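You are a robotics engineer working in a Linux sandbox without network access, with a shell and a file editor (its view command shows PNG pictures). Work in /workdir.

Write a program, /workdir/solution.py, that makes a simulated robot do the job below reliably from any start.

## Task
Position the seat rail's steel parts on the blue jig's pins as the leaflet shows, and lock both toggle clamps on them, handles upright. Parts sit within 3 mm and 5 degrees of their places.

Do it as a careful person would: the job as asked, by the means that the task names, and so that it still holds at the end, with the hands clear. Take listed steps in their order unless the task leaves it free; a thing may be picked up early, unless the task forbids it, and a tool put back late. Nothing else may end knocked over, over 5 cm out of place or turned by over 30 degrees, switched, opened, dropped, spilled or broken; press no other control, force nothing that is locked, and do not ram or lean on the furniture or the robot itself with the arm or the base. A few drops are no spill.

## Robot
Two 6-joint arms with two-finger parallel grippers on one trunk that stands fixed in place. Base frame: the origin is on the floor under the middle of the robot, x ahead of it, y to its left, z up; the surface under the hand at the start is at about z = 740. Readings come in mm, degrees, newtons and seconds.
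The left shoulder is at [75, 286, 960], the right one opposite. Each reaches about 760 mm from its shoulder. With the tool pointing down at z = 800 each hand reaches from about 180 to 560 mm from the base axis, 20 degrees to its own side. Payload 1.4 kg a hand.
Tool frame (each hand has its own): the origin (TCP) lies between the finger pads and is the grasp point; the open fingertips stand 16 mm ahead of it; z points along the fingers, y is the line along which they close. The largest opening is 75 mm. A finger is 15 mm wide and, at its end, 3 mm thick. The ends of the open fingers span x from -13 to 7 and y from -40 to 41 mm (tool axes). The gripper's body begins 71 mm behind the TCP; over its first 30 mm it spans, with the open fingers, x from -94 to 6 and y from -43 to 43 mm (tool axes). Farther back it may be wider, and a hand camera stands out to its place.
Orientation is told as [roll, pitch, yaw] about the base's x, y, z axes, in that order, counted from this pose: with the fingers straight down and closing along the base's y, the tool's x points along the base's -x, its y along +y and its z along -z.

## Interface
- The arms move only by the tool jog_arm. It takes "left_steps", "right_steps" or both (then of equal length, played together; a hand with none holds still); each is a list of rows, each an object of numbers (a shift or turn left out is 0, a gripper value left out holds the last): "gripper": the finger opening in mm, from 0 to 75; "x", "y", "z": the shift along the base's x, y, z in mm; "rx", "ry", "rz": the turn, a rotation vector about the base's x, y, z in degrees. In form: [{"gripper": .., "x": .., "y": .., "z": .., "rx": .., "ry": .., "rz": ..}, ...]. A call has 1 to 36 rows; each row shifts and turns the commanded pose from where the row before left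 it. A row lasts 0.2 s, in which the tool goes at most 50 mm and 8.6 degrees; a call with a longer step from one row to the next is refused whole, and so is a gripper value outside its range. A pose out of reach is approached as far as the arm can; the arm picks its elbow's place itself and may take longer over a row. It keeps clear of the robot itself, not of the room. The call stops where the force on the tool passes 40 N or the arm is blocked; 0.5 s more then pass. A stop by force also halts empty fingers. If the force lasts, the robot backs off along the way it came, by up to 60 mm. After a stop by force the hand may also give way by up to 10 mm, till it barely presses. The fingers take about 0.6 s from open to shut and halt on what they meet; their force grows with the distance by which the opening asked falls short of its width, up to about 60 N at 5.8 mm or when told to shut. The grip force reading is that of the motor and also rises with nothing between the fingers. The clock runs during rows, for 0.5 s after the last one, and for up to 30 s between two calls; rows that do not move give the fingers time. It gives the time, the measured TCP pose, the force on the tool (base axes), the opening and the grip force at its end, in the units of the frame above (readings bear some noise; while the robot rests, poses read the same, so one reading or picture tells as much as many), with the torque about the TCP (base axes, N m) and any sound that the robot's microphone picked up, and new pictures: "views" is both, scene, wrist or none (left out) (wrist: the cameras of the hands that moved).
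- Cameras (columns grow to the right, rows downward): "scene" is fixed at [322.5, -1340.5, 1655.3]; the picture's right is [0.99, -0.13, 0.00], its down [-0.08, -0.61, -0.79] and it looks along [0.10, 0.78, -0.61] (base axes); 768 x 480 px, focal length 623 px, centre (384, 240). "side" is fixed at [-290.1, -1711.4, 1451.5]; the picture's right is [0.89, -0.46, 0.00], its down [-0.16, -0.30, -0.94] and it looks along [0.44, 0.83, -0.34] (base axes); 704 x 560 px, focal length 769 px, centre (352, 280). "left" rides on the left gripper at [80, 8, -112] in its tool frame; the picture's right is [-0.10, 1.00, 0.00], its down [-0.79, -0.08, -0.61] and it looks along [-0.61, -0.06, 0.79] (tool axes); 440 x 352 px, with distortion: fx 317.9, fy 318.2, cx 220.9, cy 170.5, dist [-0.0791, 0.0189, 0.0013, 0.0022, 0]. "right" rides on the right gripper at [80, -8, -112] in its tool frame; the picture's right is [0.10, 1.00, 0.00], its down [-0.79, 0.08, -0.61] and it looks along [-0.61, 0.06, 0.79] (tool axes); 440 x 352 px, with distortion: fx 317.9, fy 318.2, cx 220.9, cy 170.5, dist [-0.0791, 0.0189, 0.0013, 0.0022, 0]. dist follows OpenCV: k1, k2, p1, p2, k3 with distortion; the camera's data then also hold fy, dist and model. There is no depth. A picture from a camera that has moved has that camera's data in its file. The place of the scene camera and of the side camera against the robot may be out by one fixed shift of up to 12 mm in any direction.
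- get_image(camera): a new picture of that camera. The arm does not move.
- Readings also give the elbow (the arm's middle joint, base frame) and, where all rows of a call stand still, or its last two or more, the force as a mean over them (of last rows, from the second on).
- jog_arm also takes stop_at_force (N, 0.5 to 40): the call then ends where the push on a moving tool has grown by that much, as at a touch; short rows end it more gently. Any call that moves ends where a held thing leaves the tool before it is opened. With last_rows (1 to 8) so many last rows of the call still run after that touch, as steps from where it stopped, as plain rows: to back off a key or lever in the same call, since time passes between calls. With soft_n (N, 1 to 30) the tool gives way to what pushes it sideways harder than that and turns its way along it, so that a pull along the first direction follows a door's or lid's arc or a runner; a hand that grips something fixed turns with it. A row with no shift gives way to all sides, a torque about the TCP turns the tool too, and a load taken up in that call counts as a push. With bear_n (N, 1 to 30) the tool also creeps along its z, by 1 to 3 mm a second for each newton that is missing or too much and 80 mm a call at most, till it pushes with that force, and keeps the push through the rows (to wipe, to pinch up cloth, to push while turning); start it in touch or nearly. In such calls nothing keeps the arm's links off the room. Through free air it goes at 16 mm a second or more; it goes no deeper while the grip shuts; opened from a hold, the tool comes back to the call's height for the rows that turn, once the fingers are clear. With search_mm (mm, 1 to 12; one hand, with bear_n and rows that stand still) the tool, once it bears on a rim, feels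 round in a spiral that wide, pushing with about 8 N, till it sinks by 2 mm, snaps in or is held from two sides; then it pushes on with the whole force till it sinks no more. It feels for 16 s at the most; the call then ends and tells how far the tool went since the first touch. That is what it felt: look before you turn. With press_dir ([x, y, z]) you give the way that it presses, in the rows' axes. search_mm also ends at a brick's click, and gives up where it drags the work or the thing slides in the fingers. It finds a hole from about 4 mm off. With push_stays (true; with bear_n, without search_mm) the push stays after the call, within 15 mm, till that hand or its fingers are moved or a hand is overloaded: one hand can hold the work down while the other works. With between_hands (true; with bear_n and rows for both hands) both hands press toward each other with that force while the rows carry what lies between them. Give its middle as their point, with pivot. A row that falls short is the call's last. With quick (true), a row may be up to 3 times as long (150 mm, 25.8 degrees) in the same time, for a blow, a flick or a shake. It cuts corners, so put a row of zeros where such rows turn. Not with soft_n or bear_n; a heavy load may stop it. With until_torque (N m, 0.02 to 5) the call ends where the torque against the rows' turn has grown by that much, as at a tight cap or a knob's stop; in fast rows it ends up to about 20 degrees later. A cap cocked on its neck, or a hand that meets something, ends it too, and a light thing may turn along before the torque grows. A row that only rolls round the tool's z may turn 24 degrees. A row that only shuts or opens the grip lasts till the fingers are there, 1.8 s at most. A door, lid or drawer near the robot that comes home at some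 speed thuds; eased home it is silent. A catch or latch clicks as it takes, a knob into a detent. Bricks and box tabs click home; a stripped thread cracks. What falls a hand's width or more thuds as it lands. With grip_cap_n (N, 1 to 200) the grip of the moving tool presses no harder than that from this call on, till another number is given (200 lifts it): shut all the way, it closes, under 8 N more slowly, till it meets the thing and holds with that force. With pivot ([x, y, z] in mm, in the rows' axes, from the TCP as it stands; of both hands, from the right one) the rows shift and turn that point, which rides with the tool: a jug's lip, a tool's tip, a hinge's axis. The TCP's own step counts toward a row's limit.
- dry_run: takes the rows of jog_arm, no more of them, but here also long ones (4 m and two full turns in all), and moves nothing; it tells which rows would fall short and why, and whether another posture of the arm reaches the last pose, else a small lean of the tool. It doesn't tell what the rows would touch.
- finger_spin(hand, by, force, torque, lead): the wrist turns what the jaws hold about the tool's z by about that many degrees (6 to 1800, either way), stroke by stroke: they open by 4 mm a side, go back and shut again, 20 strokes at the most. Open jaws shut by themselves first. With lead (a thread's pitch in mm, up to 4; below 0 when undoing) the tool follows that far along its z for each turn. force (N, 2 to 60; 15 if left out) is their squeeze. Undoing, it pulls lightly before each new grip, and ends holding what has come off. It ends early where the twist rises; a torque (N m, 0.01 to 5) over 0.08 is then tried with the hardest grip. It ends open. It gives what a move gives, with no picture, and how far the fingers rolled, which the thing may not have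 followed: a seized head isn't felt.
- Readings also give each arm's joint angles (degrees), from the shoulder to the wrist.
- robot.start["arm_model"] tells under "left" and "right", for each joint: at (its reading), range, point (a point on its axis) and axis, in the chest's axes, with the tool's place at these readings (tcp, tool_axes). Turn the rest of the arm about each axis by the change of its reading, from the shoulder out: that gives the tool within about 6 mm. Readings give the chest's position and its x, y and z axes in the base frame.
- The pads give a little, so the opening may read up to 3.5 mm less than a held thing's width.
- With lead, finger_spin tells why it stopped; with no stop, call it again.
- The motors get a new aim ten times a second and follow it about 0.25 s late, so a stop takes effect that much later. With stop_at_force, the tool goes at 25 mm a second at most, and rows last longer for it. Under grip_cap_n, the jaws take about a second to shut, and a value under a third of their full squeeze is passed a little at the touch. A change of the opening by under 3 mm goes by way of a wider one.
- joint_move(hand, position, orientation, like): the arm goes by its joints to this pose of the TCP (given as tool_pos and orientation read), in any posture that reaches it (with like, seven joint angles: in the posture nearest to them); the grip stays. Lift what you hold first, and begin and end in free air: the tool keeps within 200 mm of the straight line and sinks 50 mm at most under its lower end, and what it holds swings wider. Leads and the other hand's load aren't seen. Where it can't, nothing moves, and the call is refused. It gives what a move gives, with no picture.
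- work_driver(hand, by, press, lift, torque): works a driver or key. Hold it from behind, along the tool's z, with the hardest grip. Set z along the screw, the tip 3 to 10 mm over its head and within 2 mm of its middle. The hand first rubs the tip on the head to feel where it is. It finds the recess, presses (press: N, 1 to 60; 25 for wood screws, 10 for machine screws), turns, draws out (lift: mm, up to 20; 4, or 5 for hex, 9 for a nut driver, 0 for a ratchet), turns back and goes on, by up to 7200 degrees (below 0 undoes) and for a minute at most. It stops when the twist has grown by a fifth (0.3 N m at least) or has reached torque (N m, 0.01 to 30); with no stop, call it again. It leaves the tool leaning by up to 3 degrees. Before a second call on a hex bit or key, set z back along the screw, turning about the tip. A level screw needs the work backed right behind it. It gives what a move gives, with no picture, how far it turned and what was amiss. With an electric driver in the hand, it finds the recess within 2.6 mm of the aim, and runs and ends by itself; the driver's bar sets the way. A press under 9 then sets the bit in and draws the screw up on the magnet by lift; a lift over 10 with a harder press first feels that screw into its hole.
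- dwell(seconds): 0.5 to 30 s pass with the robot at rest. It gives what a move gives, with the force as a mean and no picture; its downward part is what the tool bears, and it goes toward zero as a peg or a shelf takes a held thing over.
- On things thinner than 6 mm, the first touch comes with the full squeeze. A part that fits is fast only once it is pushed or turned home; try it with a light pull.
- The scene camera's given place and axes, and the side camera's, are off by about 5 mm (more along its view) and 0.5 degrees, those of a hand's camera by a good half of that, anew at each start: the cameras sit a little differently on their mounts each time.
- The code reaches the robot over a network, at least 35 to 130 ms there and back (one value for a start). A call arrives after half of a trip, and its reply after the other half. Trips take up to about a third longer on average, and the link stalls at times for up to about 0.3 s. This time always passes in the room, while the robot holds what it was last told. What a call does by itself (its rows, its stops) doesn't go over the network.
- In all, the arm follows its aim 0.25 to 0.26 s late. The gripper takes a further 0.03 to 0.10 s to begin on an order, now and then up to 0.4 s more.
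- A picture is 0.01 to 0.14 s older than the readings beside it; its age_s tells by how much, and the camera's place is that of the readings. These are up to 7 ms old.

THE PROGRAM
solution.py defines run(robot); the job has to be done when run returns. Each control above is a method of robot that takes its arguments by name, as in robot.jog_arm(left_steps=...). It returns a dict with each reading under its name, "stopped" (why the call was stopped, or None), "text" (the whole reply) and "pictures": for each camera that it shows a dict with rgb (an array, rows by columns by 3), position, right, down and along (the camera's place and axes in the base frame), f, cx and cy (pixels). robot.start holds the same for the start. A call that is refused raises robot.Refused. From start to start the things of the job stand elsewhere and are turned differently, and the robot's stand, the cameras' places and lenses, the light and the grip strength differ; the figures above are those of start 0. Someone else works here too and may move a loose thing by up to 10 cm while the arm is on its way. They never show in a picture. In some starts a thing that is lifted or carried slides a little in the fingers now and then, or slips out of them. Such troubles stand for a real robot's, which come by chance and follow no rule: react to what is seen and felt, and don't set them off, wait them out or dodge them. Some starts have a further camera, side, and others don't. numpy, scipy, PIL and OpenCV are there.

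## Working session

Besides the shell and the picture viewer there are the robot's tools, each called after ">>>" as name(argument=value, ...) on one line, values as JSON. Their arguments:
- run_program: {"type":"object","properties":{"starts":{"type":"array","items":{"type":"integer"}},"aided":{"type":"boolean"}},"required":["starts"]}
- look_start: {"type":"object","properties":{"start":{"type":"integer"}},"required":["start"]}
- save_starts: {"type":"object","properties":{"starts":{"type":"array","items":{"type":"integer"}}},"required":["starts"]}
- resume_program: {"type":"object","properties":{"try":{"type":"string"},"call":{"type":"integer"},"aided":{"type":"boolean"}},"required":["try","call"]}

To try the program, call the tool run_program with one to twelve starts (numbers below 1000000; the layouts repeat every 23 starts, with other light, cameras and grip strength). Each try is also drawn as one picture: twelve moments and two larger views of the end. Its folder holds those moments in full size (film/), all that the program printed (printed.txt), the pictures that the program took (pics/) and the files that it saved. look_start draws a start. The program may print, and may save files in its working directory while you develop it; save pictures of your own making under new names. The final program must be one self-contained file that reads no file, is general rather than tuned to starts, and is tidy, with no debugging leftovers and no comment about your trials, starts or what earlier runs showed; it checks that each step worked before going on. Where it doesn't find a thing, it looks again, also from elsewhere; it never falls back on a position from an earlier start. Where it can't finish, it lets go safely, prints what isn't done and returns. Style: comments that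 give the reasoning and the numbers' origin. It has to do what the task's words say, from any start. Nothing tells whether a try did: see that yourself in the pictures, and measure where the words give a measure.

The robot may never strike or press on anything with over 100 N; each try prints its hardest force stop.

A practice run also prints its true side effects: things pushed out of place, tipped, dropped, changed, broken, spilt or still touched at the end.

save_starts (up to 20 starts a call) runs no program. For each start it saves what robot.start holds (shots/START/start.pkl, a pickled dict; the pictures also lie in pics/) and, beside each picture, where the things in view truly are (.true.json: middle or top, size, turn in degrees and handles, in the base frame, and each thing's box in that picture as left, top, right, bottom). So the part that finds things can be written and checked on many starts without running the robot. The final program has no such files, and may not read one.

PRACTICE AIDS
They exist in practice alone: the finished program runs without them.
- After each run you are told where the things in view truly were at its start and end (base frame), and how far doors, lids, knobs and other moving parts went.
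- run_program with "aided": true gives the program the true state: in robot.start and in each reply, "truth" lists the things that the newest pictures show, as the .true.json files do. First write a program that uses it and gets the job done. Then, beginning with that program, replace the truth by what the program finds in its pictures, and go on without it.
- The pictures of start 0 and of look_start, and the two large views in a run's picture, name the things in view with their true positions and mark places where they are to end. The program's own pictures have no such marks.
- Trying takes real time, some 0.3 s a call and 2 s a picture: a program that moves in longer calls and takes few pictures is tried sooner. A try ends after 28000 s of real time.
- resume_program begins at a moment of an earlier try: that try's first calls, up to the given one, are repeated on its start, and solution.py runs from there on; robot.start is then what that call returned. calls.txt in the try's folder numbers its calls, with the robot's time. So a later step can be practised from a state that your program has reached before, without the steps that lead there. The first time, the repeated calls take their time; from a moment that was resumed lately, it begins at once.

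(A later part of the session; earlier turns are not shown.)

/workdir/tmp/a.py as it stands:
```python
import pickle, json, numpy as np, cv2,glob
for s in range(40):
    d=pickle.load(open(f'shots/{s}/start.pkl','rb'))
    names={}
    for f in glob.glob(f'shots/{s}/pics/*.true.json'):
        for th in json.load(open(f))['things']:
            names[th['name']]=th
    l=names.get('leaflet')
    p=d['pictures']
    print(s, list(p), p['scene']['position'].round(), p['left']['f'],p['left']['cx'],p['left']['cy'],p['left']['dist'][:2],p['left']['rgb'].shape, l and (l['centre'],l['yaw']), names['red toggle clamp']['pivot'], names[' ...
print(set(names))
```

```bash
cd /workdir; sed -i "s/names\['red toggle clamp'\]\['pivot'\], names\['deep rail channel'\]\['centre'\]/names.get('red toggle clamp',{}).get('pivot'), names.get('deep rail channel',{}).get('centre')/" tmp/a.py; python3 tmp/a.py | cut -c1-220 | tail -30
```

```text
11 ['scene', 'right', 'left', 'side'] [ 416.  636. 1647.] 317.9 220.9 170.5 [-0.0791  0.0189] (352, 440, 3) None None [380.0, 66.0, 753.0] [281.8, 437.7, 1004.3]
12 ['scene', 'right', 'left', 'side'] [  660. -1015.  1713.] 317.9 220.9 170.5 [-0.0791  0.0189] (352, 440, 3) None [532.0, 65.0, 848.0] [382.0, 136.0, 753.0] [284.8, 174.2, 1008.5]
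13 ['scene', 'right', 'left', 'side'] [ 185. -919. 1475.] 317.9 220.9 170.5 [-0.0791  0.0189] (352, 440, 3) None [482.0, 15.0, 848.0] [347.0, 99.0, 753.0] [271.8, 21.6, 1010.2]
14 ['scene', 'right', 'left', 'side'] [ 278. -954. 1523.] 317.9 220.9 170.5 [-0.0791  0.0189] (352, 440, 3) None [482.0, -85.0, 848.0] [312.0, 46.0, 753.0] [268.1, 36.6, 1009.5]
15 ['scene', 'right', 'left', 'side'] [ 714.  586. 1559.] 317.9 220.9 170.5 [-0.0791  0.0189] (352, 440, 3) None [482.0, -35.0, 848.0] [316.0, 59.0, 753.0] [286.8, 428.7, 1005.0]
16 ['scene', 'right', 'left', 'side'] [ 569. -674. 1582.] 317.9 220.9 170.5 [-0.0791  0.0189] (352, 440, 3) None [532.0, 65.0, 848.0] [375.0, 223.0, 753.0] [297.5, 147.2, 1007.1]
17 ['scene', 'right', 'left', 'side'] [  685. -1012.  1805.] 317.9 220.9 170.5 [-0.0791  0.0189] (352, 440, 3) None [482.0, 15.0, 848.0] [350.0, 172.0, 753.0] [253.0, 100.8, 1008.3]
18 ['scene', 'right', 'left', 'side'] [ 257.  626. 1643.] 317.9 220.9 170.5 [-0.0791  0.0189] (352, 440, 3) None [532.0, 65.0, 848.0] [363.0, 51.0, 753.0] [275.9, 445.9, 1005.4]
19 ['scene', 'right', 'left', 'side'] [ 166. -957. 1470.] 317.9 220.9 170.5 [-0.0791  0.0189] (352, 440, 3) None [482.0, 15.0, 848.0] [351.0, 122.0, 753.0] [300.5, 146.7, 1006.8]
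20 ['scene', 'right', 'left', 'side'] [ 624. -873. 1486.] 317.9 220.9 170.5 [-0.0791  0.0189] (352, 440, 3) ([705.0, 293.0, 873.0], -40.0) [472.0, 139.0, 848.0] [264.0, 256.0, 753.0] [324.6, 227.9, 1006.5]
21 ['scene', 'right', 'left', 'side'] [ 463.  637. 1524.] 317.9 220.9 170.5 [-0.0791  0.0189] (352, 440, 3) None [482.0, 115.0, 848.0] [364.0, 253.0, 753.0] [290.5, 164.9, 1007.5]
22 ['scene', 'right', 'left', 'side'] [ 682. -657. 1982.] 317.9 220.9 170.5 [-0.0791  0.0189] (352, 440, 3) None [382.0, 115.0, 848.0] [362.0, 249.0, 753.0] [307.5, 124.2, 1008.4]
23 ['scene', 'right', 'left', 'side'] [  113. -1195.  1798.] 317.9 220.9 170.5 [-0.0791  0.0189] (352, 440, 3) None [532.0, -35.0, 848.0] [574.0, 275.0, 753.0] [268.2, 53.6, 1008.4]
24 ['scene', 'right', 'left', 'side'] [ 311. -879. 1602.] 317.9 220.9 170.5 [-0.0791  0.0189] (352, 440, 3) None [532.0, -35.0, 848.0] [372.0, 55.0, 753.0] [267.8, 54.0, 1008.4]
25 ['scene', 'right', 'left', 'side'] [   12. -1058.  1470.] 317.9 220.9 170.5 [-0.0791  0.0189] (352, 440, 3) None [432.0, -85.0, 848.0] [290.0, 80.0, 753.0] [306.1, 301.8, 1004.0]
26 ['scene', 'right', 'left', 'side'] [-120. -792. 1448.] 317.9 220.9 170.5 [-0.0791  0.0189] (352, 440, 3) ([717.0, -317.0, 873.0], -93.0) [482.0, -35.0, 848.0] [313.0, 16.0, 753.0] [266.8, 59.8, 1009.5]
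27 ['scene', 'right', 'left', 'side'] [ 655.  682. 1433.] 317.9 220.9 170.5 [-0.0791  0.0189] (352, 440, 3) None [482.0, -35.0, 848.0] [414.0, 259.0, 753.0] [254.8, 91.6, 1007.7]
28 ['scene', 'right', 'left', 'side'] [-270. -604. 1820.] 317.9 220.9 170.5 [-0.0791  0.0189] (352, 440, 3) None [432.0, 365.0, 848.0] [398.0, 582.0, 753.0] [316.1, 348.9, 1006.9]
29 ['scene', 'right', 'left', 'side'] [  -34. -1186.  1528.] 317.9 220.9 170.5 [-0.0791  0.0189] (352, 440, 3) None [532.0, 15.0, 848.0] [399.0, 86.0, 753.0] [269.8, 32.1, 1009.8]
30 ['scene', 'right', 'left', 'side'] [ 247.  749. 1787.] 317.9 220.9 170.5 [-0.0791  0.0189] (352, 440, 3) None [532.0, -35.0, 848.0] [338.0, 121.0, 753.0] [269.7, 44.5, 1008.5]
31 ['scene', 'right', 'left', 'side'] [ 680.  789. 1576.] 317.9 220.9 170.5 [-0.0791  0.0189] (352, 440, 3) ([725.0, 164.0, 873.0], -97.0) [482.0, 215.0, 848.0] [405.0, 454.0, 753.0] [319.1, 235.6, 1006.7]
32 ['scene', 'right', 'left', 'side'] [ 548. -883. 1502.] 317.9 220.9 170.5 [-0.0791  0.0189] (352, 440, 3) None [482.0, -35.0, 848.0] [293.0, 68.0, 753.0] [271.3, 14.4, 1007.8]
33 ['scene', 'right', 'left', 'side'] [ -33. -752. 1725.] 317.9 220.9 170.5 [-0.0791  0.0189] (352, 440, 3) ([691.0, -368.0, 873.0], -96.0) [432.0, -85.0, 848.0] [358.0, 92.0, 753.0] [306.1, 302.3, 1004.6]
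34 ['scene', 'right', 'left', 'side'] [ 528.  570. 1694.] 317.9 220.9 170.5 [-0.0791  0.0189] (352, 440, 3) None [532.0, -35.0, 848.0] [380.0, 66.0, 753.0] [278.1, 435.5, 1006.2]
35 ['scene', 'right', 'left', 'side'] [ -41. -749. 1372.] 317.9 220.9 170.5 [-0.0791  0.0189] (352, 440, 3) None [532.0, 65.0, 848.0] [382.0, 136.0, 753.0] [294.7, 152.8, 1007.9]
36 ['scene', 'right', 'left', 'side'] [ 169. -933. 1449.] 317.9 220.9 170.5 [-0.0791  0.0189] (352, 440, 3) None [482.0, 15.0, 848.0] [347.0, 99.0, 753.0] [270.6, 34.0, 1008.8]
37 ['scene', 'right', 'left', 'side'] [ 727.  158. 1685.] 317.9 220.9 170.5 [-0.0791  0.0189] (352, 440, 3) None [482.0, -85.0, 848.0] [312.0, 46.0, 753.0] [267.6, 59.0, 1008.2]
38 ['scene', 'right', 'left', 'side'] [-209.  348. 1674.] 317.9 220.9 170.5 [-0.0791  0.0189] (352, 440, 3) None None [316.0, 59.0, 753.0] [287.4, 429.2, 1004.1]
39 ['scene', 'right', 'left', 'side'] [ 299.  718. 1377.] 317.9 220.9 170.5 [-0.0791  0.0189] (352, 440, 3) None [532.0, 65.0, 848.0] [375.0, 223.0, 753.0] [298.3, 145.1, 1007.5]
{'shallow closing panel', 'yellow toggle clamp arm', 'seat bracket', 'deep rail channel', 'red toggle clamp', 'yellow toggle clamp', 'belt bracket', 'red toggle clamp arm', 'dark bulkhead', 'weld nut'}
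```

View /workdir/runs/003_start20/pics/000_scene.png

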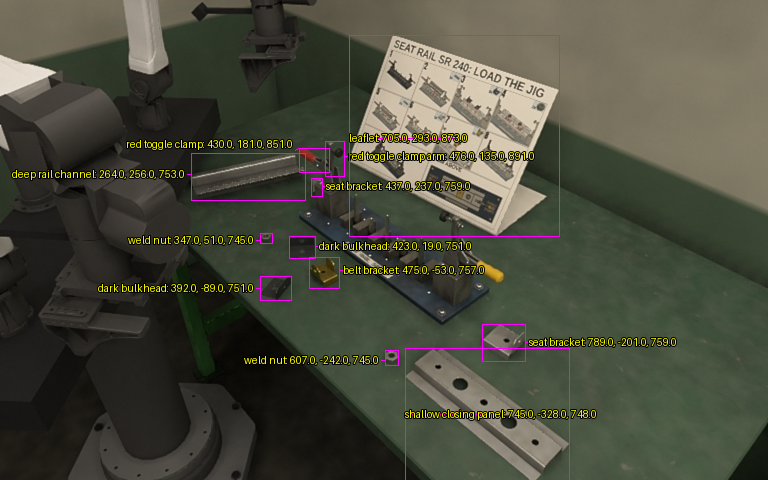

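```bash
cd /workdir; mkdir -p dev; cat > dev/base0.py <<'E'
import math, pickle
import numpy as np, cv2
from scipy.spatial.transform import Rotation as Rot
R0=np.diag([-1.,1.,-1.])
def rot_of(o): return Rot.from_euler('xyz',o,degrees=True).as_matrix()@R0
class A:
    def __init__(s,robot,h):
        s.r=robot; s.h=h; s.last=robot.start
        s.p=np.array(robot.start[h+'_tool_pos']); s.R=rot_of(robot.start[h+'_orientation'])
    def rows(s,p,R,v=40,w=8,g=None):
        d=np.array(p,float)-s.p; rv=Rot.from_matrix(R@s.R.T).as_rotvec(degrees=True)
        n=max(1,int(math.ceil(max(np.linalg.norm(d)/v,np.linalg.norm(rv)/w))))
        row=dict(zip(('x','y','z','rx','ry','rz'),map(float,np.r_[d,rv]/n)))
        if g is not None: row['gripper']=g
        return [row]*n
    def go(s,p,o,v=40,w=8,g=None,**k):
        R=rot_of(o) if np.ndim(o)==1 else o
        rows=s.rows(p,R,v,w,g)
        while rows:
            r=s.r.jog_arm(**{s.h+'_steps':rows[:36]},**k); rows=rows[36:]
        s.p=np.array(p,float); s.R=R; s.last=r
        print('go',s.h,np.round(p,1),np.round(o,1) if np.ndim(o)==1 else '','->',r[s.h+'_tool_pos'],r[s.h+'_orientation'],r[s.h+'_wrist_force'],r[s.h+'_finger_gap'],r['stopped'],r['clock'])
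        return r
E
cat dev/base0.py > solution.py; cat >> solution.py <<'E'
def run(robot):
    a=A(robot,'right')
    log=[]
    # leaflet: centre 717,-317,873
    a.go([450,-317,1040],[0,-40,0])
    for z,x in ((1000,560),(930,580),(880,570)):
        for y in (-170,-270,-370,-470):
            if z<900 and y in(-170,): pass
            zz=max(z,935) if x<600 else z
            r=a.go([x+30 if z<990 else x+90,y,zz],[0,-45 if z>900 else -25,0],views='wrist')
            log.append(r)
    print(r['text'])
    print(robot.dry_run(right_steps=[{'x':500}]))
    pickle.dump(log,open('log.pkl','wb'))
E
```

```text
(no output)
```

>>> run_program(starts=[3], aided=true)

```text
start 3: the program ran to its end; ended at 19 s after 14 calls; force stops 0; side effects: none; picture: runs/004_start3/film.png
truly, at the start (base frame, mm): deep rail channel middle [313.0, 16.0, 753.0], turned -91.0 degrees; shallow closing panel middle [319.0, -491.0, 748.0], turned -91.0 degrees; dark bulkhead middle [376.0, -215.0, 751.0], turned -139.0 degrees; weld nut middle [285.0, -310.0, 745.0], turned -166.0 degrees; seat bracket middle [596.0, 82.0, 759.0], turned 61.0 degrees; dark bulkhead middle [266.0, -196.0, 751.0], turned 35.0 degrees; weld nut middle [400.0, 31.0, 745.0], turned -17.0 degrees; seat bracket middle [460.0, -486.0, 759.0], turned -63.0 degrees; belt bracket middle [355.0, -324.0, 757.0], turned -69.0 degrees; yellow toggle clamp arm middle [482.0, -359.0, 891.0], turned to 88.0 degrees (shut -3.0, open 91.0); red toggle clamp arm middle [482.0, -41.0, 891.0], turned to 88.0 degrees (shut -3.0, open 91.0); red toggle clamp middle [482.0, 23.0, 851.0], turned to 88.0 degrees (shut 0.0, open 88.0); yellow toggle clamp middle [482.0, -423.0, 851.0], turned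 to 88.0 degrees (shut 0.0, open 88.0); leaflet middle [717.0, -317.0, 873.0], turned -93.0 degrees
truly, at the end (base frame, mm): deep rail channel middle [313.0, 16.0, 753.0], turned -91.0 degrees; shallow closing panel middle [319.0, -491.0, 748.0], turned -91.0 degrees; dark bulkhead middle [376.0, -215.0, 751.0], turned -139.0 degrees; weld nut middle [285.0, -310.0, 745.0], turned -166.0 degrees; seat bracket middle [596.0, 82.0, 759.0], turned 61.0 degrees; dark bulkhead middle [266.0, -196.0, 751.0], turned 35.0 degrees; weld nut middle [400.0, 31.0, 745.0], turned -17.0 degrees; seat bracket middle [460.0, -486.0, 759.0], turned -63.0 degrees; belt bracket middle [355.0, -324.0, 757.0], turned -69.0 degrees; yellow toggle clamp middle [482.0, -423.0, 851.0], turned to 88.0 degrees (shut 0.0, open 88.0); yellow toggle clamp arm middle [482.0, -359.0, 891.0], turned to 88.0 degrees (shut -3.0, open 91.0); leaflet middle [717.0, -317.0, 873.0], turned -93.0 degrees; red toggle clamp arm middle [482.0, -41.0, 891.0], turned to 88.0 degrees (shut -3.0, open 91.0); red toggle clamp middle [482.0, 23.0, 851.0], turned to 88.0 degrees (shut 0.0, open 88.0)
truly, parts that move: yellow toggle clamp arm turns from -3 (shut) to 91 (open) degrees: 88 at the start, 88 to 88 on the way, 88 at the end; red toggle clamp arm turns from -3 (shut) to 91 (open) degrees: 88 at the start, 88 to 88 on the way, 88 at the end; red toggle clamp turns from 0 (shut) to 88 (open) degrees: 88 at the start, 88 to 88 on the way, 88 at the end; yellow toggle clamp turns from 0 (shut) to 88 (open) degrees: 88 at the start, 88 to 88 on the way, 88 at the end
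rees; no clear posture reaches the last pose from here)", 'right hand would fall short': "row 1 (row 1: the arm can't take that pose from this posture; short by 500.0 mm and 0.0 degrees; no clear posture reaches the last pose from here)", 'truth': [{'name': 'deep rail channel', 'centre': [313.0, 16.0, 753.0], 'size': [240.0, 84.0, 26.0], 'yaw': -91.0, 'tilt': 0, 'foot_top_z': [740.0, 766.0]}, {'name': 'shallow closing panel', 'centre': [319.0, -491.0, 748.0], 'size': [240.0, 84.0, 16.0], 'yaw': -91.0, 'tilt': 0, 'foot_top_z': [740.0, 756.0]}, {'name': 'dark bulkhead', 'centre': [376.0, -215.0, 751.0], 'size': [37.0, 49.0, 23.0], 'yaw': -139.0, 'tilt': 0, 'foot_top_z': [740.0, 763.0]}, {'name': 'weld nut', 'centre': [285.0, -310.0, 745.0], 'size': [19.0, 22.0, 10.0], 'yaw': -166.0, 'tilt': 0, 'foot_top_z': [740.0, 750.0]}, {'name': 'seat bracket', 'centre': [596.0, 82.0, 759.0], 'size': [51.0, 52.0, 39.0], 'yaw': 61.0, 'tilt': 0, 'foot_top_z': [740.0, 779.0]}, {'name': 'dark bulkhead', 'centre': [266.0, -196.0, 751.0], 'size': [37.0, 49.0, 23.0], 'yaw': 35.0, 'tilt': 0, 'foot_top_z': [740.0, 763.0]}, {'name': 'weld nut', 'centre': [400.0, 31.0, 745.0], 'size': [19.0, 22.0, 10.0], 'yaw': -17.0, 'tilt': 0, 'foot_top_z': [740.0, 750.0]}, {'name': 'seat bracket', 'centre': [460.0, -486.0, 759.0], 'size': [51.0, 52.0, 39.0], 'yaw': -63.0, 'tilt': 0, 'foot_top_z': [740.0, 779.0]}, {'name': 'belt bracket', 'centre': [355.0, -324.0, 757.0], 'size': [33.0, 52.0, 35.0], 'yaw': -69.0, 'tilt': 0, 'foot_top_z': [740.0, 775.0]}, {'name': 'yellow toggle clamp', 'centre': [482.0, -423.0, 851.0], 'handles': [[482.0, -443.0, 850.0]], 'moves': 'turns', 'axis': [1.0, 0.0, 0.0], 'pivot': [482.0, -365.0, 848.0], 'now': 88.0, 'shut_open': [0.0, 88.0]}, {'name': 'yellow toggle clamp arm', 'centre':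 [482.0, -359.0, 891.0], 'moves': 'turns', 'axis': [1.0, 0.0, 0.0], 'pivot': [482.0, -365.0, 848.0], 'now': 88.0, 'shut_open': [-3.0, 91.0]}, {'name': 'leaflet', 'centre': [717.0, -317.0, 873.0], 'size': [420.0, 193.0, 265.0], 'yaw': -93.0, 'tilt': 0, 'foot_top_z': [740.0, 1005.0]}, {'name': 'red toggle clamp arm', 'centre': [482.0, -41.0, 891.0], 'moves': 'turns', 'axis': [-1.0, 0.0, 0.0], 'pivot': [482.0, -35.0, 848.0], 'now': 88.0, 'shut_open': [-3.0, 91.0]}, {'name': 'red toggle clamp', 'centre': [482.0, 23.0, 851.0], 'handles': [[482.0, 43.0, 850.0]], 'moves': 'turns', 'axis': [-1.0, 0.0, 0.0], 'pivot': [482.0, -35.0, 848.0], 'now': 88.0, 'shut_open': [0.0, 88.0]}], 'pictures': {}}
```

```bash
cd /workdir; ls runs/004_start3 runs/004_start3/pics | head -60; cut -c1-200 runs/004_start3/printed.txt | head -40; cat runs/004_start3/calls.txt | cut -c1-200 | head -5; python3 - <<'E'
import pickle,cv2,numpy as np
log=pickle.load(open('/workdir/runs/004_start3/log.pkl','rb'))
ims=[r['pictures']['right']['rgb'][::-1,::-1,::-1] for r in log]
cv2.imwrite('/workdir/tmp/m.jpg',np.vstack([np.hstack(ims[i*4:i*4+4]) for i in range(3)]),[1,95])
E
```

```text
runs/004_start3:
calls.txt
film
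film.png
log.pkl
pics
printed.txt
solution.py

runs/004_start3/pics:
000_left.json
000_left.png
000_right.json
000_right.png
000_scene.json
000_scene.png
000_side.json
000_side.png
002_right.json
002_right.png
003_right.json
003_right.png
005_right.json
005_right.png
006_right.json
006_right.png
007_right.json
007_right.png
008_right.json
008_right.png
010_right.json
010_right.png
011_right.json
011_right.png
012_right.json
012_right.png
013_right.json
013_right.png
015_right.json
015_right.png
016_right.json
016_right.png
go right [ 450 -317 1040] [  0 -40   0] -> [443.8, -318.0, 1033.7] [-0.1, -37.4, -0.8] [3.3, 1.0, 1.2] 75.2 None 1.9
go right [ 650 -170 1000] [  0 -45   0] -> [653.6, -166.9, 1013.5] [1.4, -47.9, 0.3] [-3.8, -0.2, -2.0] 75.2 None 3.9
go right [ 650 -270 1000] [  0 -45   0] -> [649.1, -276.0, 984.3] [-0.6, -43.0, -1.7] [5.5, -0.6, 0.8] 75.2 None 5.1
go right [ 650 -370 1000] [  0 -45   0] -> [648.5, -375.6, 991.9] [-0.3, -44.4, -2.0] [-3.0, -0.6, -2.4] 75.2 None 6.3
go right [ 650 -470 1000] [  0 -45   0] -> [651.5, -466.0, 1012.7] [-1.4, -47.2, -0.9] [-2.6, 2.2, -1.2] 75.2 None 7.5
go right [ 610 -170  935] [  0 -45   0] -> [609.2, -151.1, 930.0] [0.1, -43.8, 2.3] [4.4, 2.5, -0.3] 75.2 None 9.7
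go right [ 610 -270  935] [  0 -45   0] -> [608.8, -264.5, 920.7] [-0.6, -43.2, -1.6] [4.2, 0.6, 0.8] 75.2 None 10.9
go right [ 610 -370  935] [  0 -45   0] -> [605.5, -362.0, 920.0] [-0.2, -43.2, -2.0] [1.6, -1.0, 0.4] 75.2 None 12.2
go right [ 610 -470  935] [  0 -45   0] -> [607.9, -462.6, 943.0] [-1.1, -46.5, -1.2] [-4.4, 0.2, -1.3] 75.2 None 13.4
go right [ 600 -170  935] [  0 -25   0] -> [608.5, -156.6, 948.0] [1.7, -29.6, 1.2] [-2.4, -0.1, 0.0] 75.2 None 15.6
go right [ 600 -270  935] [  0 -25   0] -> [594.8, -269.9, 923.2] [-0.9, -23.6, -1.5] [5.1, -0.3, 1.4] 75.2 None 16.8
go right [ 600 -370  935] [  0 -25   0] -> [595.5, -367.9, 922.1] [-0.6, -24.4, -1.6] [-1.1, -0.5, -0.3] 75.2 None 18.0
go right [ 600 -470  935] [  0 -25   0] -> [601.0, -438.8, 943.7] [-1.1, -27.4, -0.9] [-3.2, 1.4, -0.1] 75.2 None 19.2
clock: 19.2
left_tool_pos: [272.4, 33.7, 1009.0]
left_orientation: [-1.7, -1.1, -0.8]
left_wrist_force: [0.4, 0.4, -0.4]
left_moment: [-0.03, -0.03, 0.03]
left_finger_gap: 75.3
left_gripper_force: 0.0
left_joint angles: [45.9, 20.7, 0.0, 73.3, 84.1, 89.6, 45.1]
left_elbow: [137.4, 218.8, 1207.1]
right_tool_pos: [601.0, -438.8, 943.7]
right_orientation: [-1.1, -27.4, -0.9]
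right_wrist_force: [-3.2, 1.4, -0.1]
right_moment: [-0.01, -0.02, -0.03]
right_finger_gap: 75.2
right_gripper_force: 0.2
right_joint angles: [-15.0, 62.9, 0.0, 18.2, 72.0, 84.7, -12.5]
right_elbow: [305.5, -365.9, 1082.1]
right hand out of reach, approached as far as the arm can: row 3 (row 3: the arm can't take that pose from this posture; short by 33.0 mm and 0.0 degrees)
right joints allow a turn about the tool's z of: [130.0, -100.0]
chest position: [0.1, 0.1, 960.0]
chest axes: [[1.0, 0.0, 0.0], [0.0, 1.0, 0.0], [0.0, 0.0, 1.0]]
{'stopped': None, 'text': "right hand would fall short: row 1 (row 1: the arm can't take that pose from this posture; short by 500.0 mm and 0.0 degrees; no clear posture reaches the last pose from her
1 1.9 s jog_arm
2 3.9 s jog_arm
3 5.1 s jog_arm
4 6.3 s jog_arm
5 7.5 s jog_arm
```

View /workdir/tmp/m.jpg

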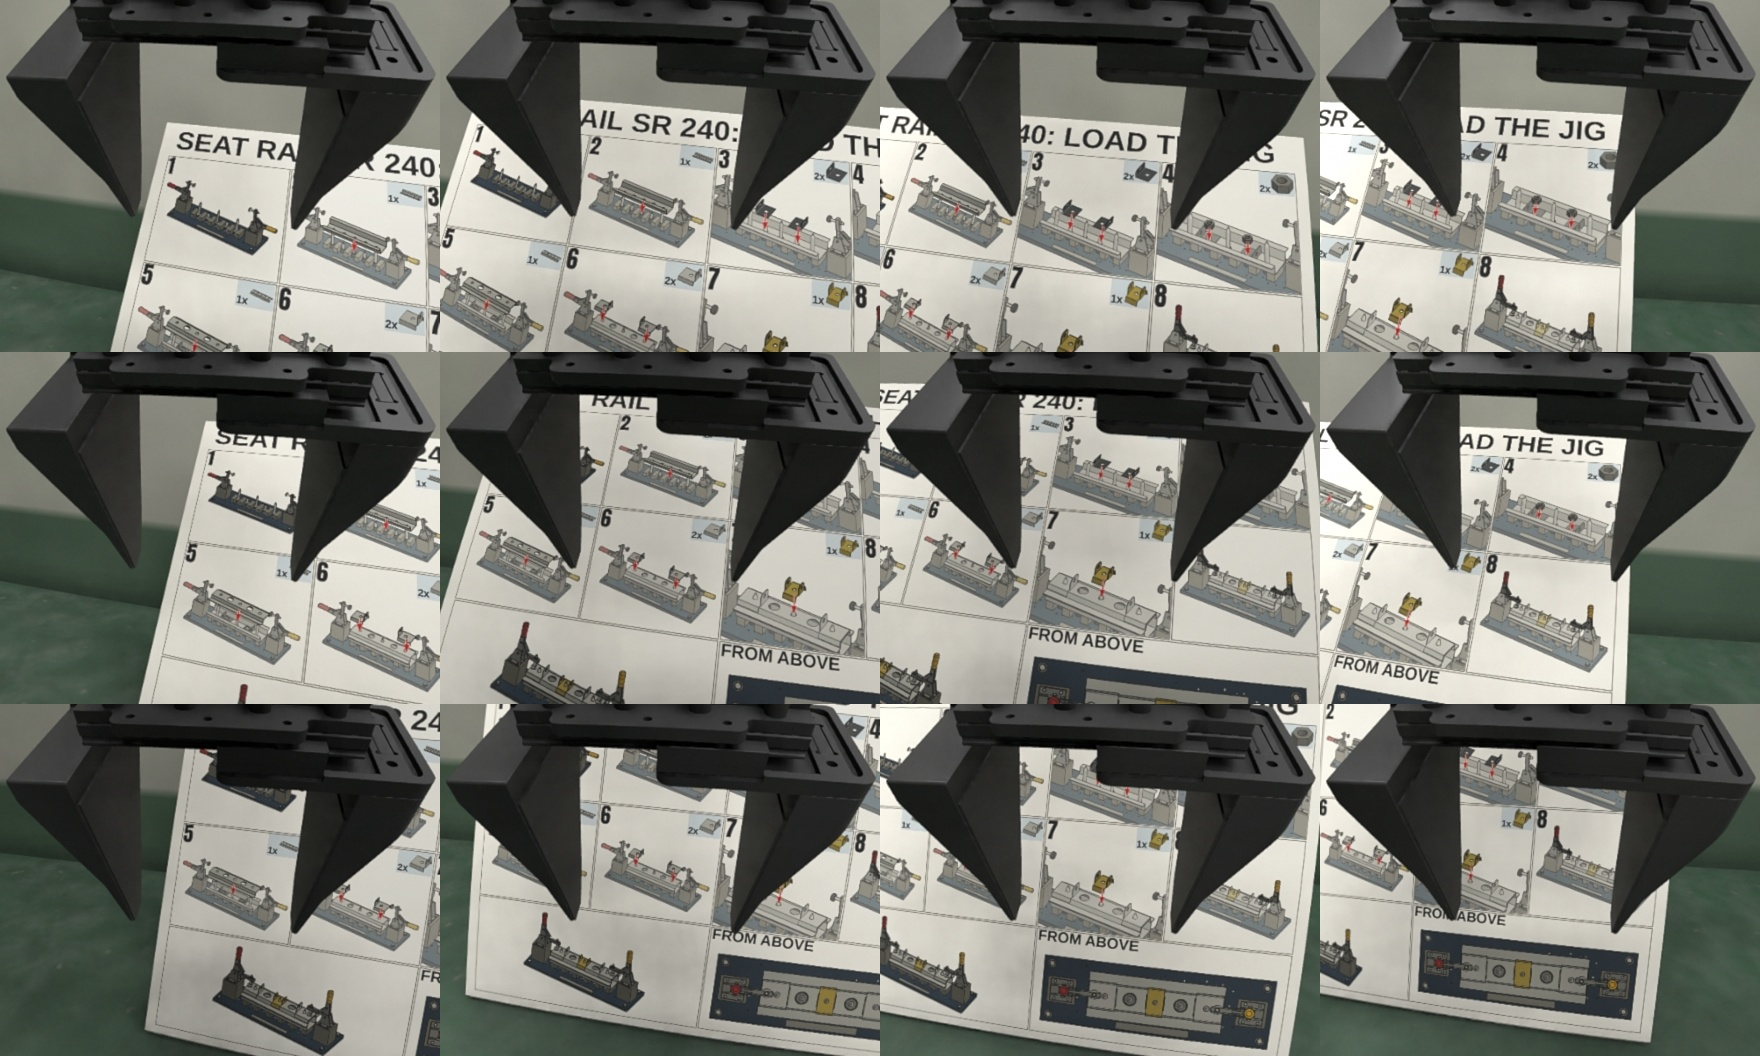

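```bash
cd /workdir; python3 - <<'E'
import pickle,cv2,numpy as np
log=pickle.load(open('/workdir/runs/004_start3/log.pkl','rb'))
ims=[r['pictures']['right']['rgb'][::-1,::-1,::-1] for r in log]
def c(i,x,y,w=160,h=120,k=5): 
    im=ims[i]; y=min(y,352-h); x=min(x,440-w)
    return cv2.resize(im[y:y+h,x:x+w],None,fx=k,fy=k,interpolation=cv2.INTER_LANCZOS4)
a=[c(2,135,155),c(3,160,145),c(5,140,165),c(6,135,160),c(10,160,232),c(11,90,215)]
cv2.imwrite('/workdir/tmp/m.jpg',np.vstack([np.hstack(a[i*2:i*2+2]) for i in range(3)]),[1,95])
E
```

```text
(no output)
```

View /workdir/tmp/m.jpg

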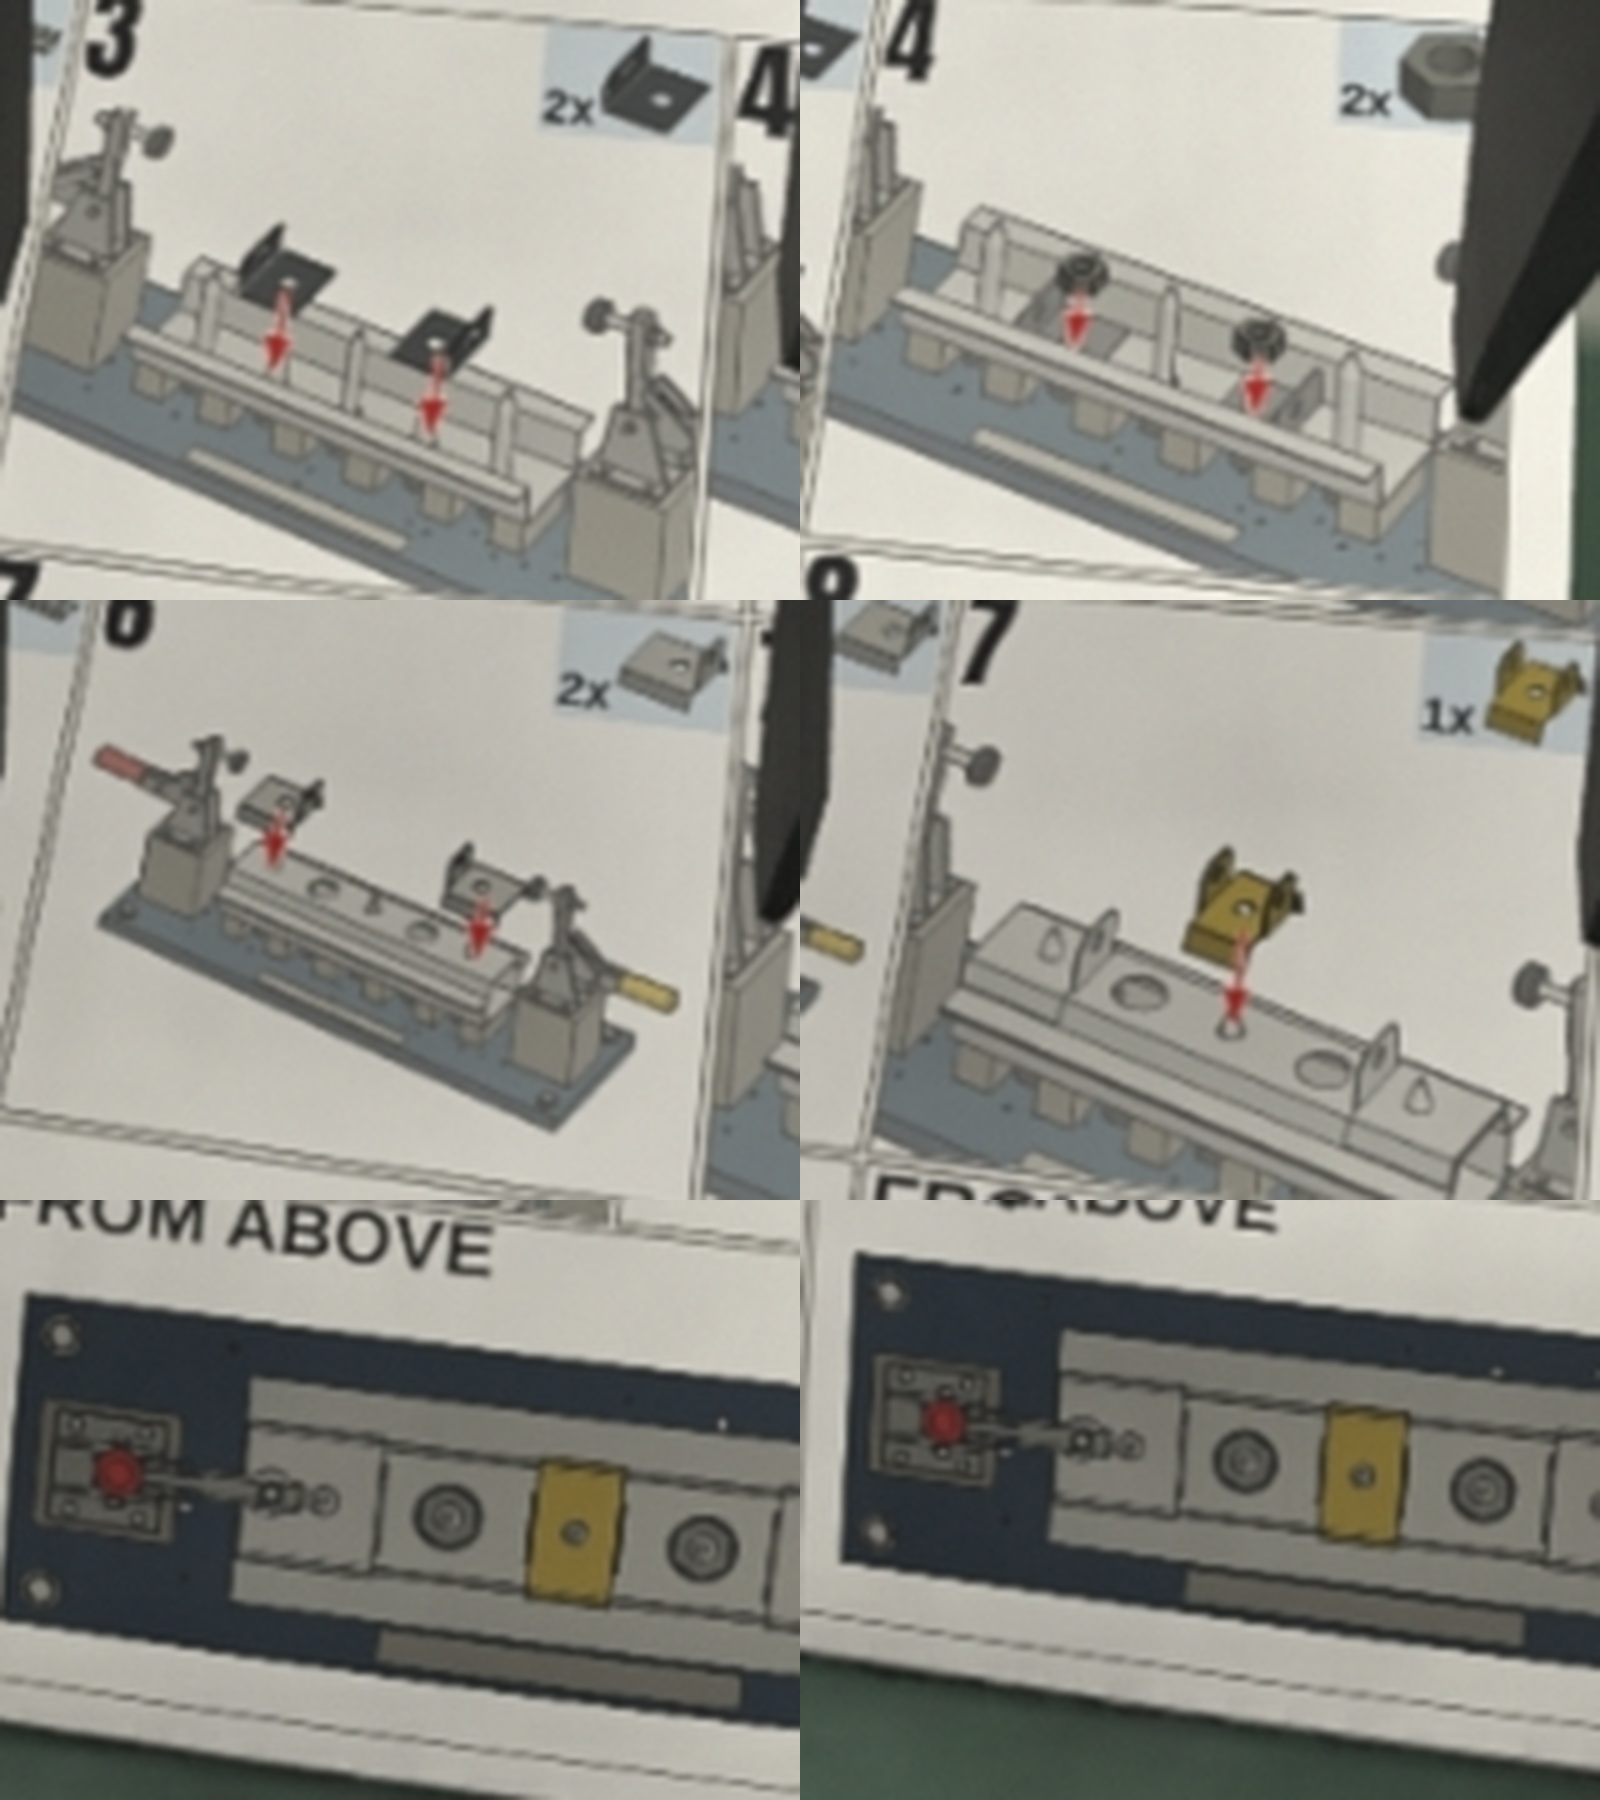

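```bash
cd /workdir; cat dev/base0.py > solution.py; cat >> solution.py <<'E'
def run(robot):
    a=A(robot,'right'); b=A(robot,'left')
    log=[]
    b.go([250,300,1000],[0,0,0])
    def look(p,o,h=a):
        r=h.go(p,o,views='wrist'); r['cmd']=(h.h,p,o); log.append(r)
    look([440,-200,1000],[0,0,0])
    look([500,-200,980],[0,0,0])
    look([510,-200,900],[0,0,0])
    look([510,-200,860],[0,-10,0])
    look([500,-200,860],[0,-30,0])
    look([470,-200,850],[0,-50,0])
    look([420,-200,840],[0,-50,0])
    look([420,-290,850],[0,-50,0])
    look([420,-370,870],[0,-50,0])
    look([420,-420,880],[0,-50,0])
    look([440,-380,950],[0,-30,0])
    look([500,-380,970],[0,0,0])
    look([482,-260,980],[0,0,-60])
    look([482,-260,900],[0,0,-80])
    look([482,-200,880],[0,0,-80])
    look([482,-200,980],[0,0,0])
    look([482,-170,900],[0,0,80])
    look([482,-170,980],[0,0,80])
    look([440,-100,960],[0,-30,0])
    look([420,-100,860],[0,-50,0])
    look([420,-30,880],[0,-50,10])
    look([376,-215,900],[0,0,0])
    for (x,y) in ((376,-215),(285,-310),(355,-324),(460,-486),(319,-491),(266,-196)):
        for yaw in (-70,0,70):
            zz=810 if x<370 or yaw==0 and x<400 else 830
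            if x==460: zz=880
            c,s=math.cos(math.radians(yaw)),math.sin(math.radians(yaw))
            if x==460:
                look([x,y-20,900],[0,0,yaw]);
                if yaw<=0: continue
            else: look([x,y,zz+(30 if x==319 else 0)],[0,0,yaw])
        a.go([x,y,920],[0,0,0])
    a.go([300,-300,1000],[0,0,0])
    for yaw in (-70,0,70):
        look([313,16+(0 if yaw==0 else 60*np.sign(-yaw)),860],[0,0,yaw-30],b)
    b.go([400,82,960],[0,0,0])
    for o in ([0,-20,-20],[0,-40,-20],[0,-60,-20]):
        look([570,110,830],o,b)
    pickle.dump(log,open('log.pkl','wb'))
E
```

```text
(no output)
```

>>> run_program(starts=[3])

```text
start 3: the program ran to its end; ended at 102 s after 55 calls; force stops 0; side effects: none; picture: runs/005_start3/film.png
truly, at the start (base frame, mm): deep rail channel middle [313.0, 16.0, 753.0], turned -91.0 degrees; shallow closing panel middle [319.0, -491.0, 748.0], turned -91.0 degrees; dark bulkhead middle [376.0, -215.0, 751.0], turned -139.0 degrees; weld nut middle [285.0, -310.0, 745.0], turned -166.0 degrees; seat bracket middle [596.0, 82.0, 759.0], turned 61.0 degrees; dark bulkhead middle [266.0, -196.0, 751.0], turned 35.0 degrees; weld nut middle [400.0, 31.0, 745.0], turned -17.0 degrees; seat bracket middle [460.0, -486.0, 759.0], turned -63.0 degrees; belt bracket middle [355.0, -324.0, 757.0], turned -69.0 degrees; yellow toggle clamp arm middle [482.0, -359.0, 891.0], turned to 88.0 degrees (shut -3.0, open 91.0); red toggle clamp arm middle [482.0, -41.0, 891.0], turned to 88.0 degrees (shut -3.0, open 91.0); red toggle clamp middle [482.0, 23.0, 851.0], turned to 88.0 degrees (shut 0.0, open 88.0); yellow toggle clamp middle [482.0, -423.0, 851.0], turned to 88.0 degrees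 (shut 0.0, open 88.0); leaflet middle [717.0, -317.0, 873.0], turned -93.0 degrees
truly, at the end (base frame, mm): deep rail channel middle [313.0, 16.0, 753.0], turned -91.0 degrees; shallow closing panel middle [319.0, -491.0, 748.0], turned -91.0 degrees; dark bulkhead middle [376.0, -215.0, 751.0], turned -139.0 degrees; weld nut middle [285.0, -310.0, 745.0], turned -166.0 degrees; seat bracket middle [596.0, 82.0, 759.0], turned 61.0 degrees; dark bulkhead middle [266.0, -196.0, 751.0], turned 35.0 degrees; weld nut middle [400.0, 31.0, 745.0], turned -17.0 degrees; seat bracket middle [460.0, -486.0, 759.0], turned -63.0 degrees; belt bracket middle [355.0, -324.0, 757.0], turned -69.0 degrees; red toggle clamp middle [482.0, 23.0, 851.0], turned to 88.0 degrees (shut 0.0, open 88.0); red toggle clamp arm middle [482.0, -41.0, 891.0], turned to 88.0 degrees (shut -3.0, open 91.0); yellow toggle clamp arm middle [482.0, -359.0, 891.0], turned to 88.0 degrees (shut -3.0, open 91.0); yellow toggle clamp middle [482.0, -423.0, 851.0], turned to 88.0 degrees (shut 0.0, open 88.0)
truly, parts that move: yellow toggle clamp arm turns from -3 (shut) to 91 (open) degrees: 88 at the start, 88 to 88 on the way, 88 at the end; red toggle clamp arm turns from -3 (shut) to 91 (open) degrees: 88 at the start, 88 to 88 on the way, 88 at the end; red toggle clamp turns from 0 (shut) to 88 (open) degrees: 88 at the start, 88 to 88 on the way, 88 at the end; yellow toggle clamp turns from 0 (shut) to 88 (open) degrees: 88 at the start, 88 to 88 on the way, 88 at the end
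 54.8
go right [ 355 -324  810] [ 0  0 70] -> [236.1, -329.0, 899.0] [-0.4, 0.2, -0.9] [-1.9, -0.1, 0.8] 75.2 None 57.2
go right [ 355 -324  920] [0 0 0] -> [241.7, -330.4, 1003.5] [-0.4, -0.3, -66.5] [-0.1, -0.3, -0.9] 75.2 None 59.7
go right [ 460 -506  900] [  0   0 -70] -> [343.9, -506.3, 990.3] [0.8, -0.8, -136.6] [-2.5, 1.3, -2.7] 75.2 None 62.1
go right [ 460 -506  900] [0 0 0] -> [345.5, -511.8, 993.2] [-0.1, -1.4, -71.1] [-3.2, 2.5, -1.4] 75.2 None 64.5
go right [ 460 -506  900] [ 0  0 70] -> [345.2, -512.1, 989.6] [-0.2, 0.2, -1.2] [2.7, -0.9, 1.1] 75.2 None 66.9
go right [ 460 -486  920] [0 0 0] -> [355.5, -498.6, 1003.0] [0.6, -1.8, -66.2] [1.8, -1.9, 1.2] 75.2 None 69.4
go right [ 319 -491  840] [  0   0 -70] -> [203.7, -493.7, 927.6] [-1.4, -0.3, -137.1] [0.8, -2.0, 1.1] 75.2 None 71.8
go right [ 319 -491  840] [0 0 0] -> [200.7, -493.2, 929.1] [-0.5, -0.3, -71.2] [-1.8, 2.2, -0.6] 75.2 None 74.2
go right [ 319 -491  840] [ 0  0 70] -> [203.7, -497.4, 928.6] [0.0, 0.3, -1.1] [1.3, -2.8, 1.0] 75.2 None 76.7
go right [ 319 -491  920] [0 0 0] -> [202.7, -497.0, 1009.6] [0.0, -1.2, -66.5] [-0.6, 1.9, -0.8] 75.2 None 79.1
go right [ 266 -196  810] [  0   0 -70] -> [176.3, -328.1, 950.9] [0.3, -0.1, -106.8] [0.5, -0.8, 0.8] 75.2 None 80.9
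go right [ 266 -196  810] [0 0 0] -> [170.2, -324.8, 945.4] [0.1, 0.4, -40.5] [-2.3, 0.1, -0.3] 75.2 None 83.3
go right [ 266 -196  810] [ 0  0 70] -> [176.7, -326.5, 947.0] [0.1, -0.8, 29.6] [-0.7, 0.3, 0.2] 75.2 None 85.7
go right [ 266 -196  920] [0 0 0] -> [176.0, -327.1, 1011.3] [0.3, -0.9, -9.5] [-1.2, -0.3, -2.7] 75.2 None 87.5
go right [ 300 -300 1000] [0 0 0] -> [176.0, -328.7, 1012.5] [0.3, -0.6, -10.7] [-1.8, 1.2, -3.0] 75.2 None 88.3
go left [313  76 860] [   0    0 -100] -> [306.8, 81.9, 861.7] [-0.8, 0.1, -98.0] [-1.7, 2.7, -0.1] 75.3 None 91.5
go left [313  16 860] [  0   0 -30] -> [312.7, 15.4, 864.0] [-0.7, -0.9, -32.2] [-2.3, 2.2, 0.1] 75.3 None 94.0
go left [313 -44 860] [ 0  0 40] -> [315.3, -44.1, 865.1] [-1.0, 0.4, 38.0] [0.5, 0.8, 0.3] 75.3 None 96.4
go left [400  82 960] [0 0 0] -> [407.3, 71.3, 963.9] [-2.4, -3.4, 2.9] [-3.8, 2.2, -2.0] 75.3 None 98.0
go left [570 110 830] [  0 -20 -20] -> [560.3, 112.0, 828.7] [0.4, -18.3, -18.5] [-4.8, 2.3, -1.3] 75.3 None 99.8
go left [570 110 830] [  0 -40 -20] -> [559.5, 111.5, 816.3] [0.2, -36.0, -19.7] [4.1, -1.5, -1.4] 75.3 None 101.0
go left [570 110 830] [  0 -60 -20] -> [561.0, 110.5, 808.9] [0.0, -56.3, -19.8] [1.8, -1.6, -1.7] 75.3 None 102.3
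```

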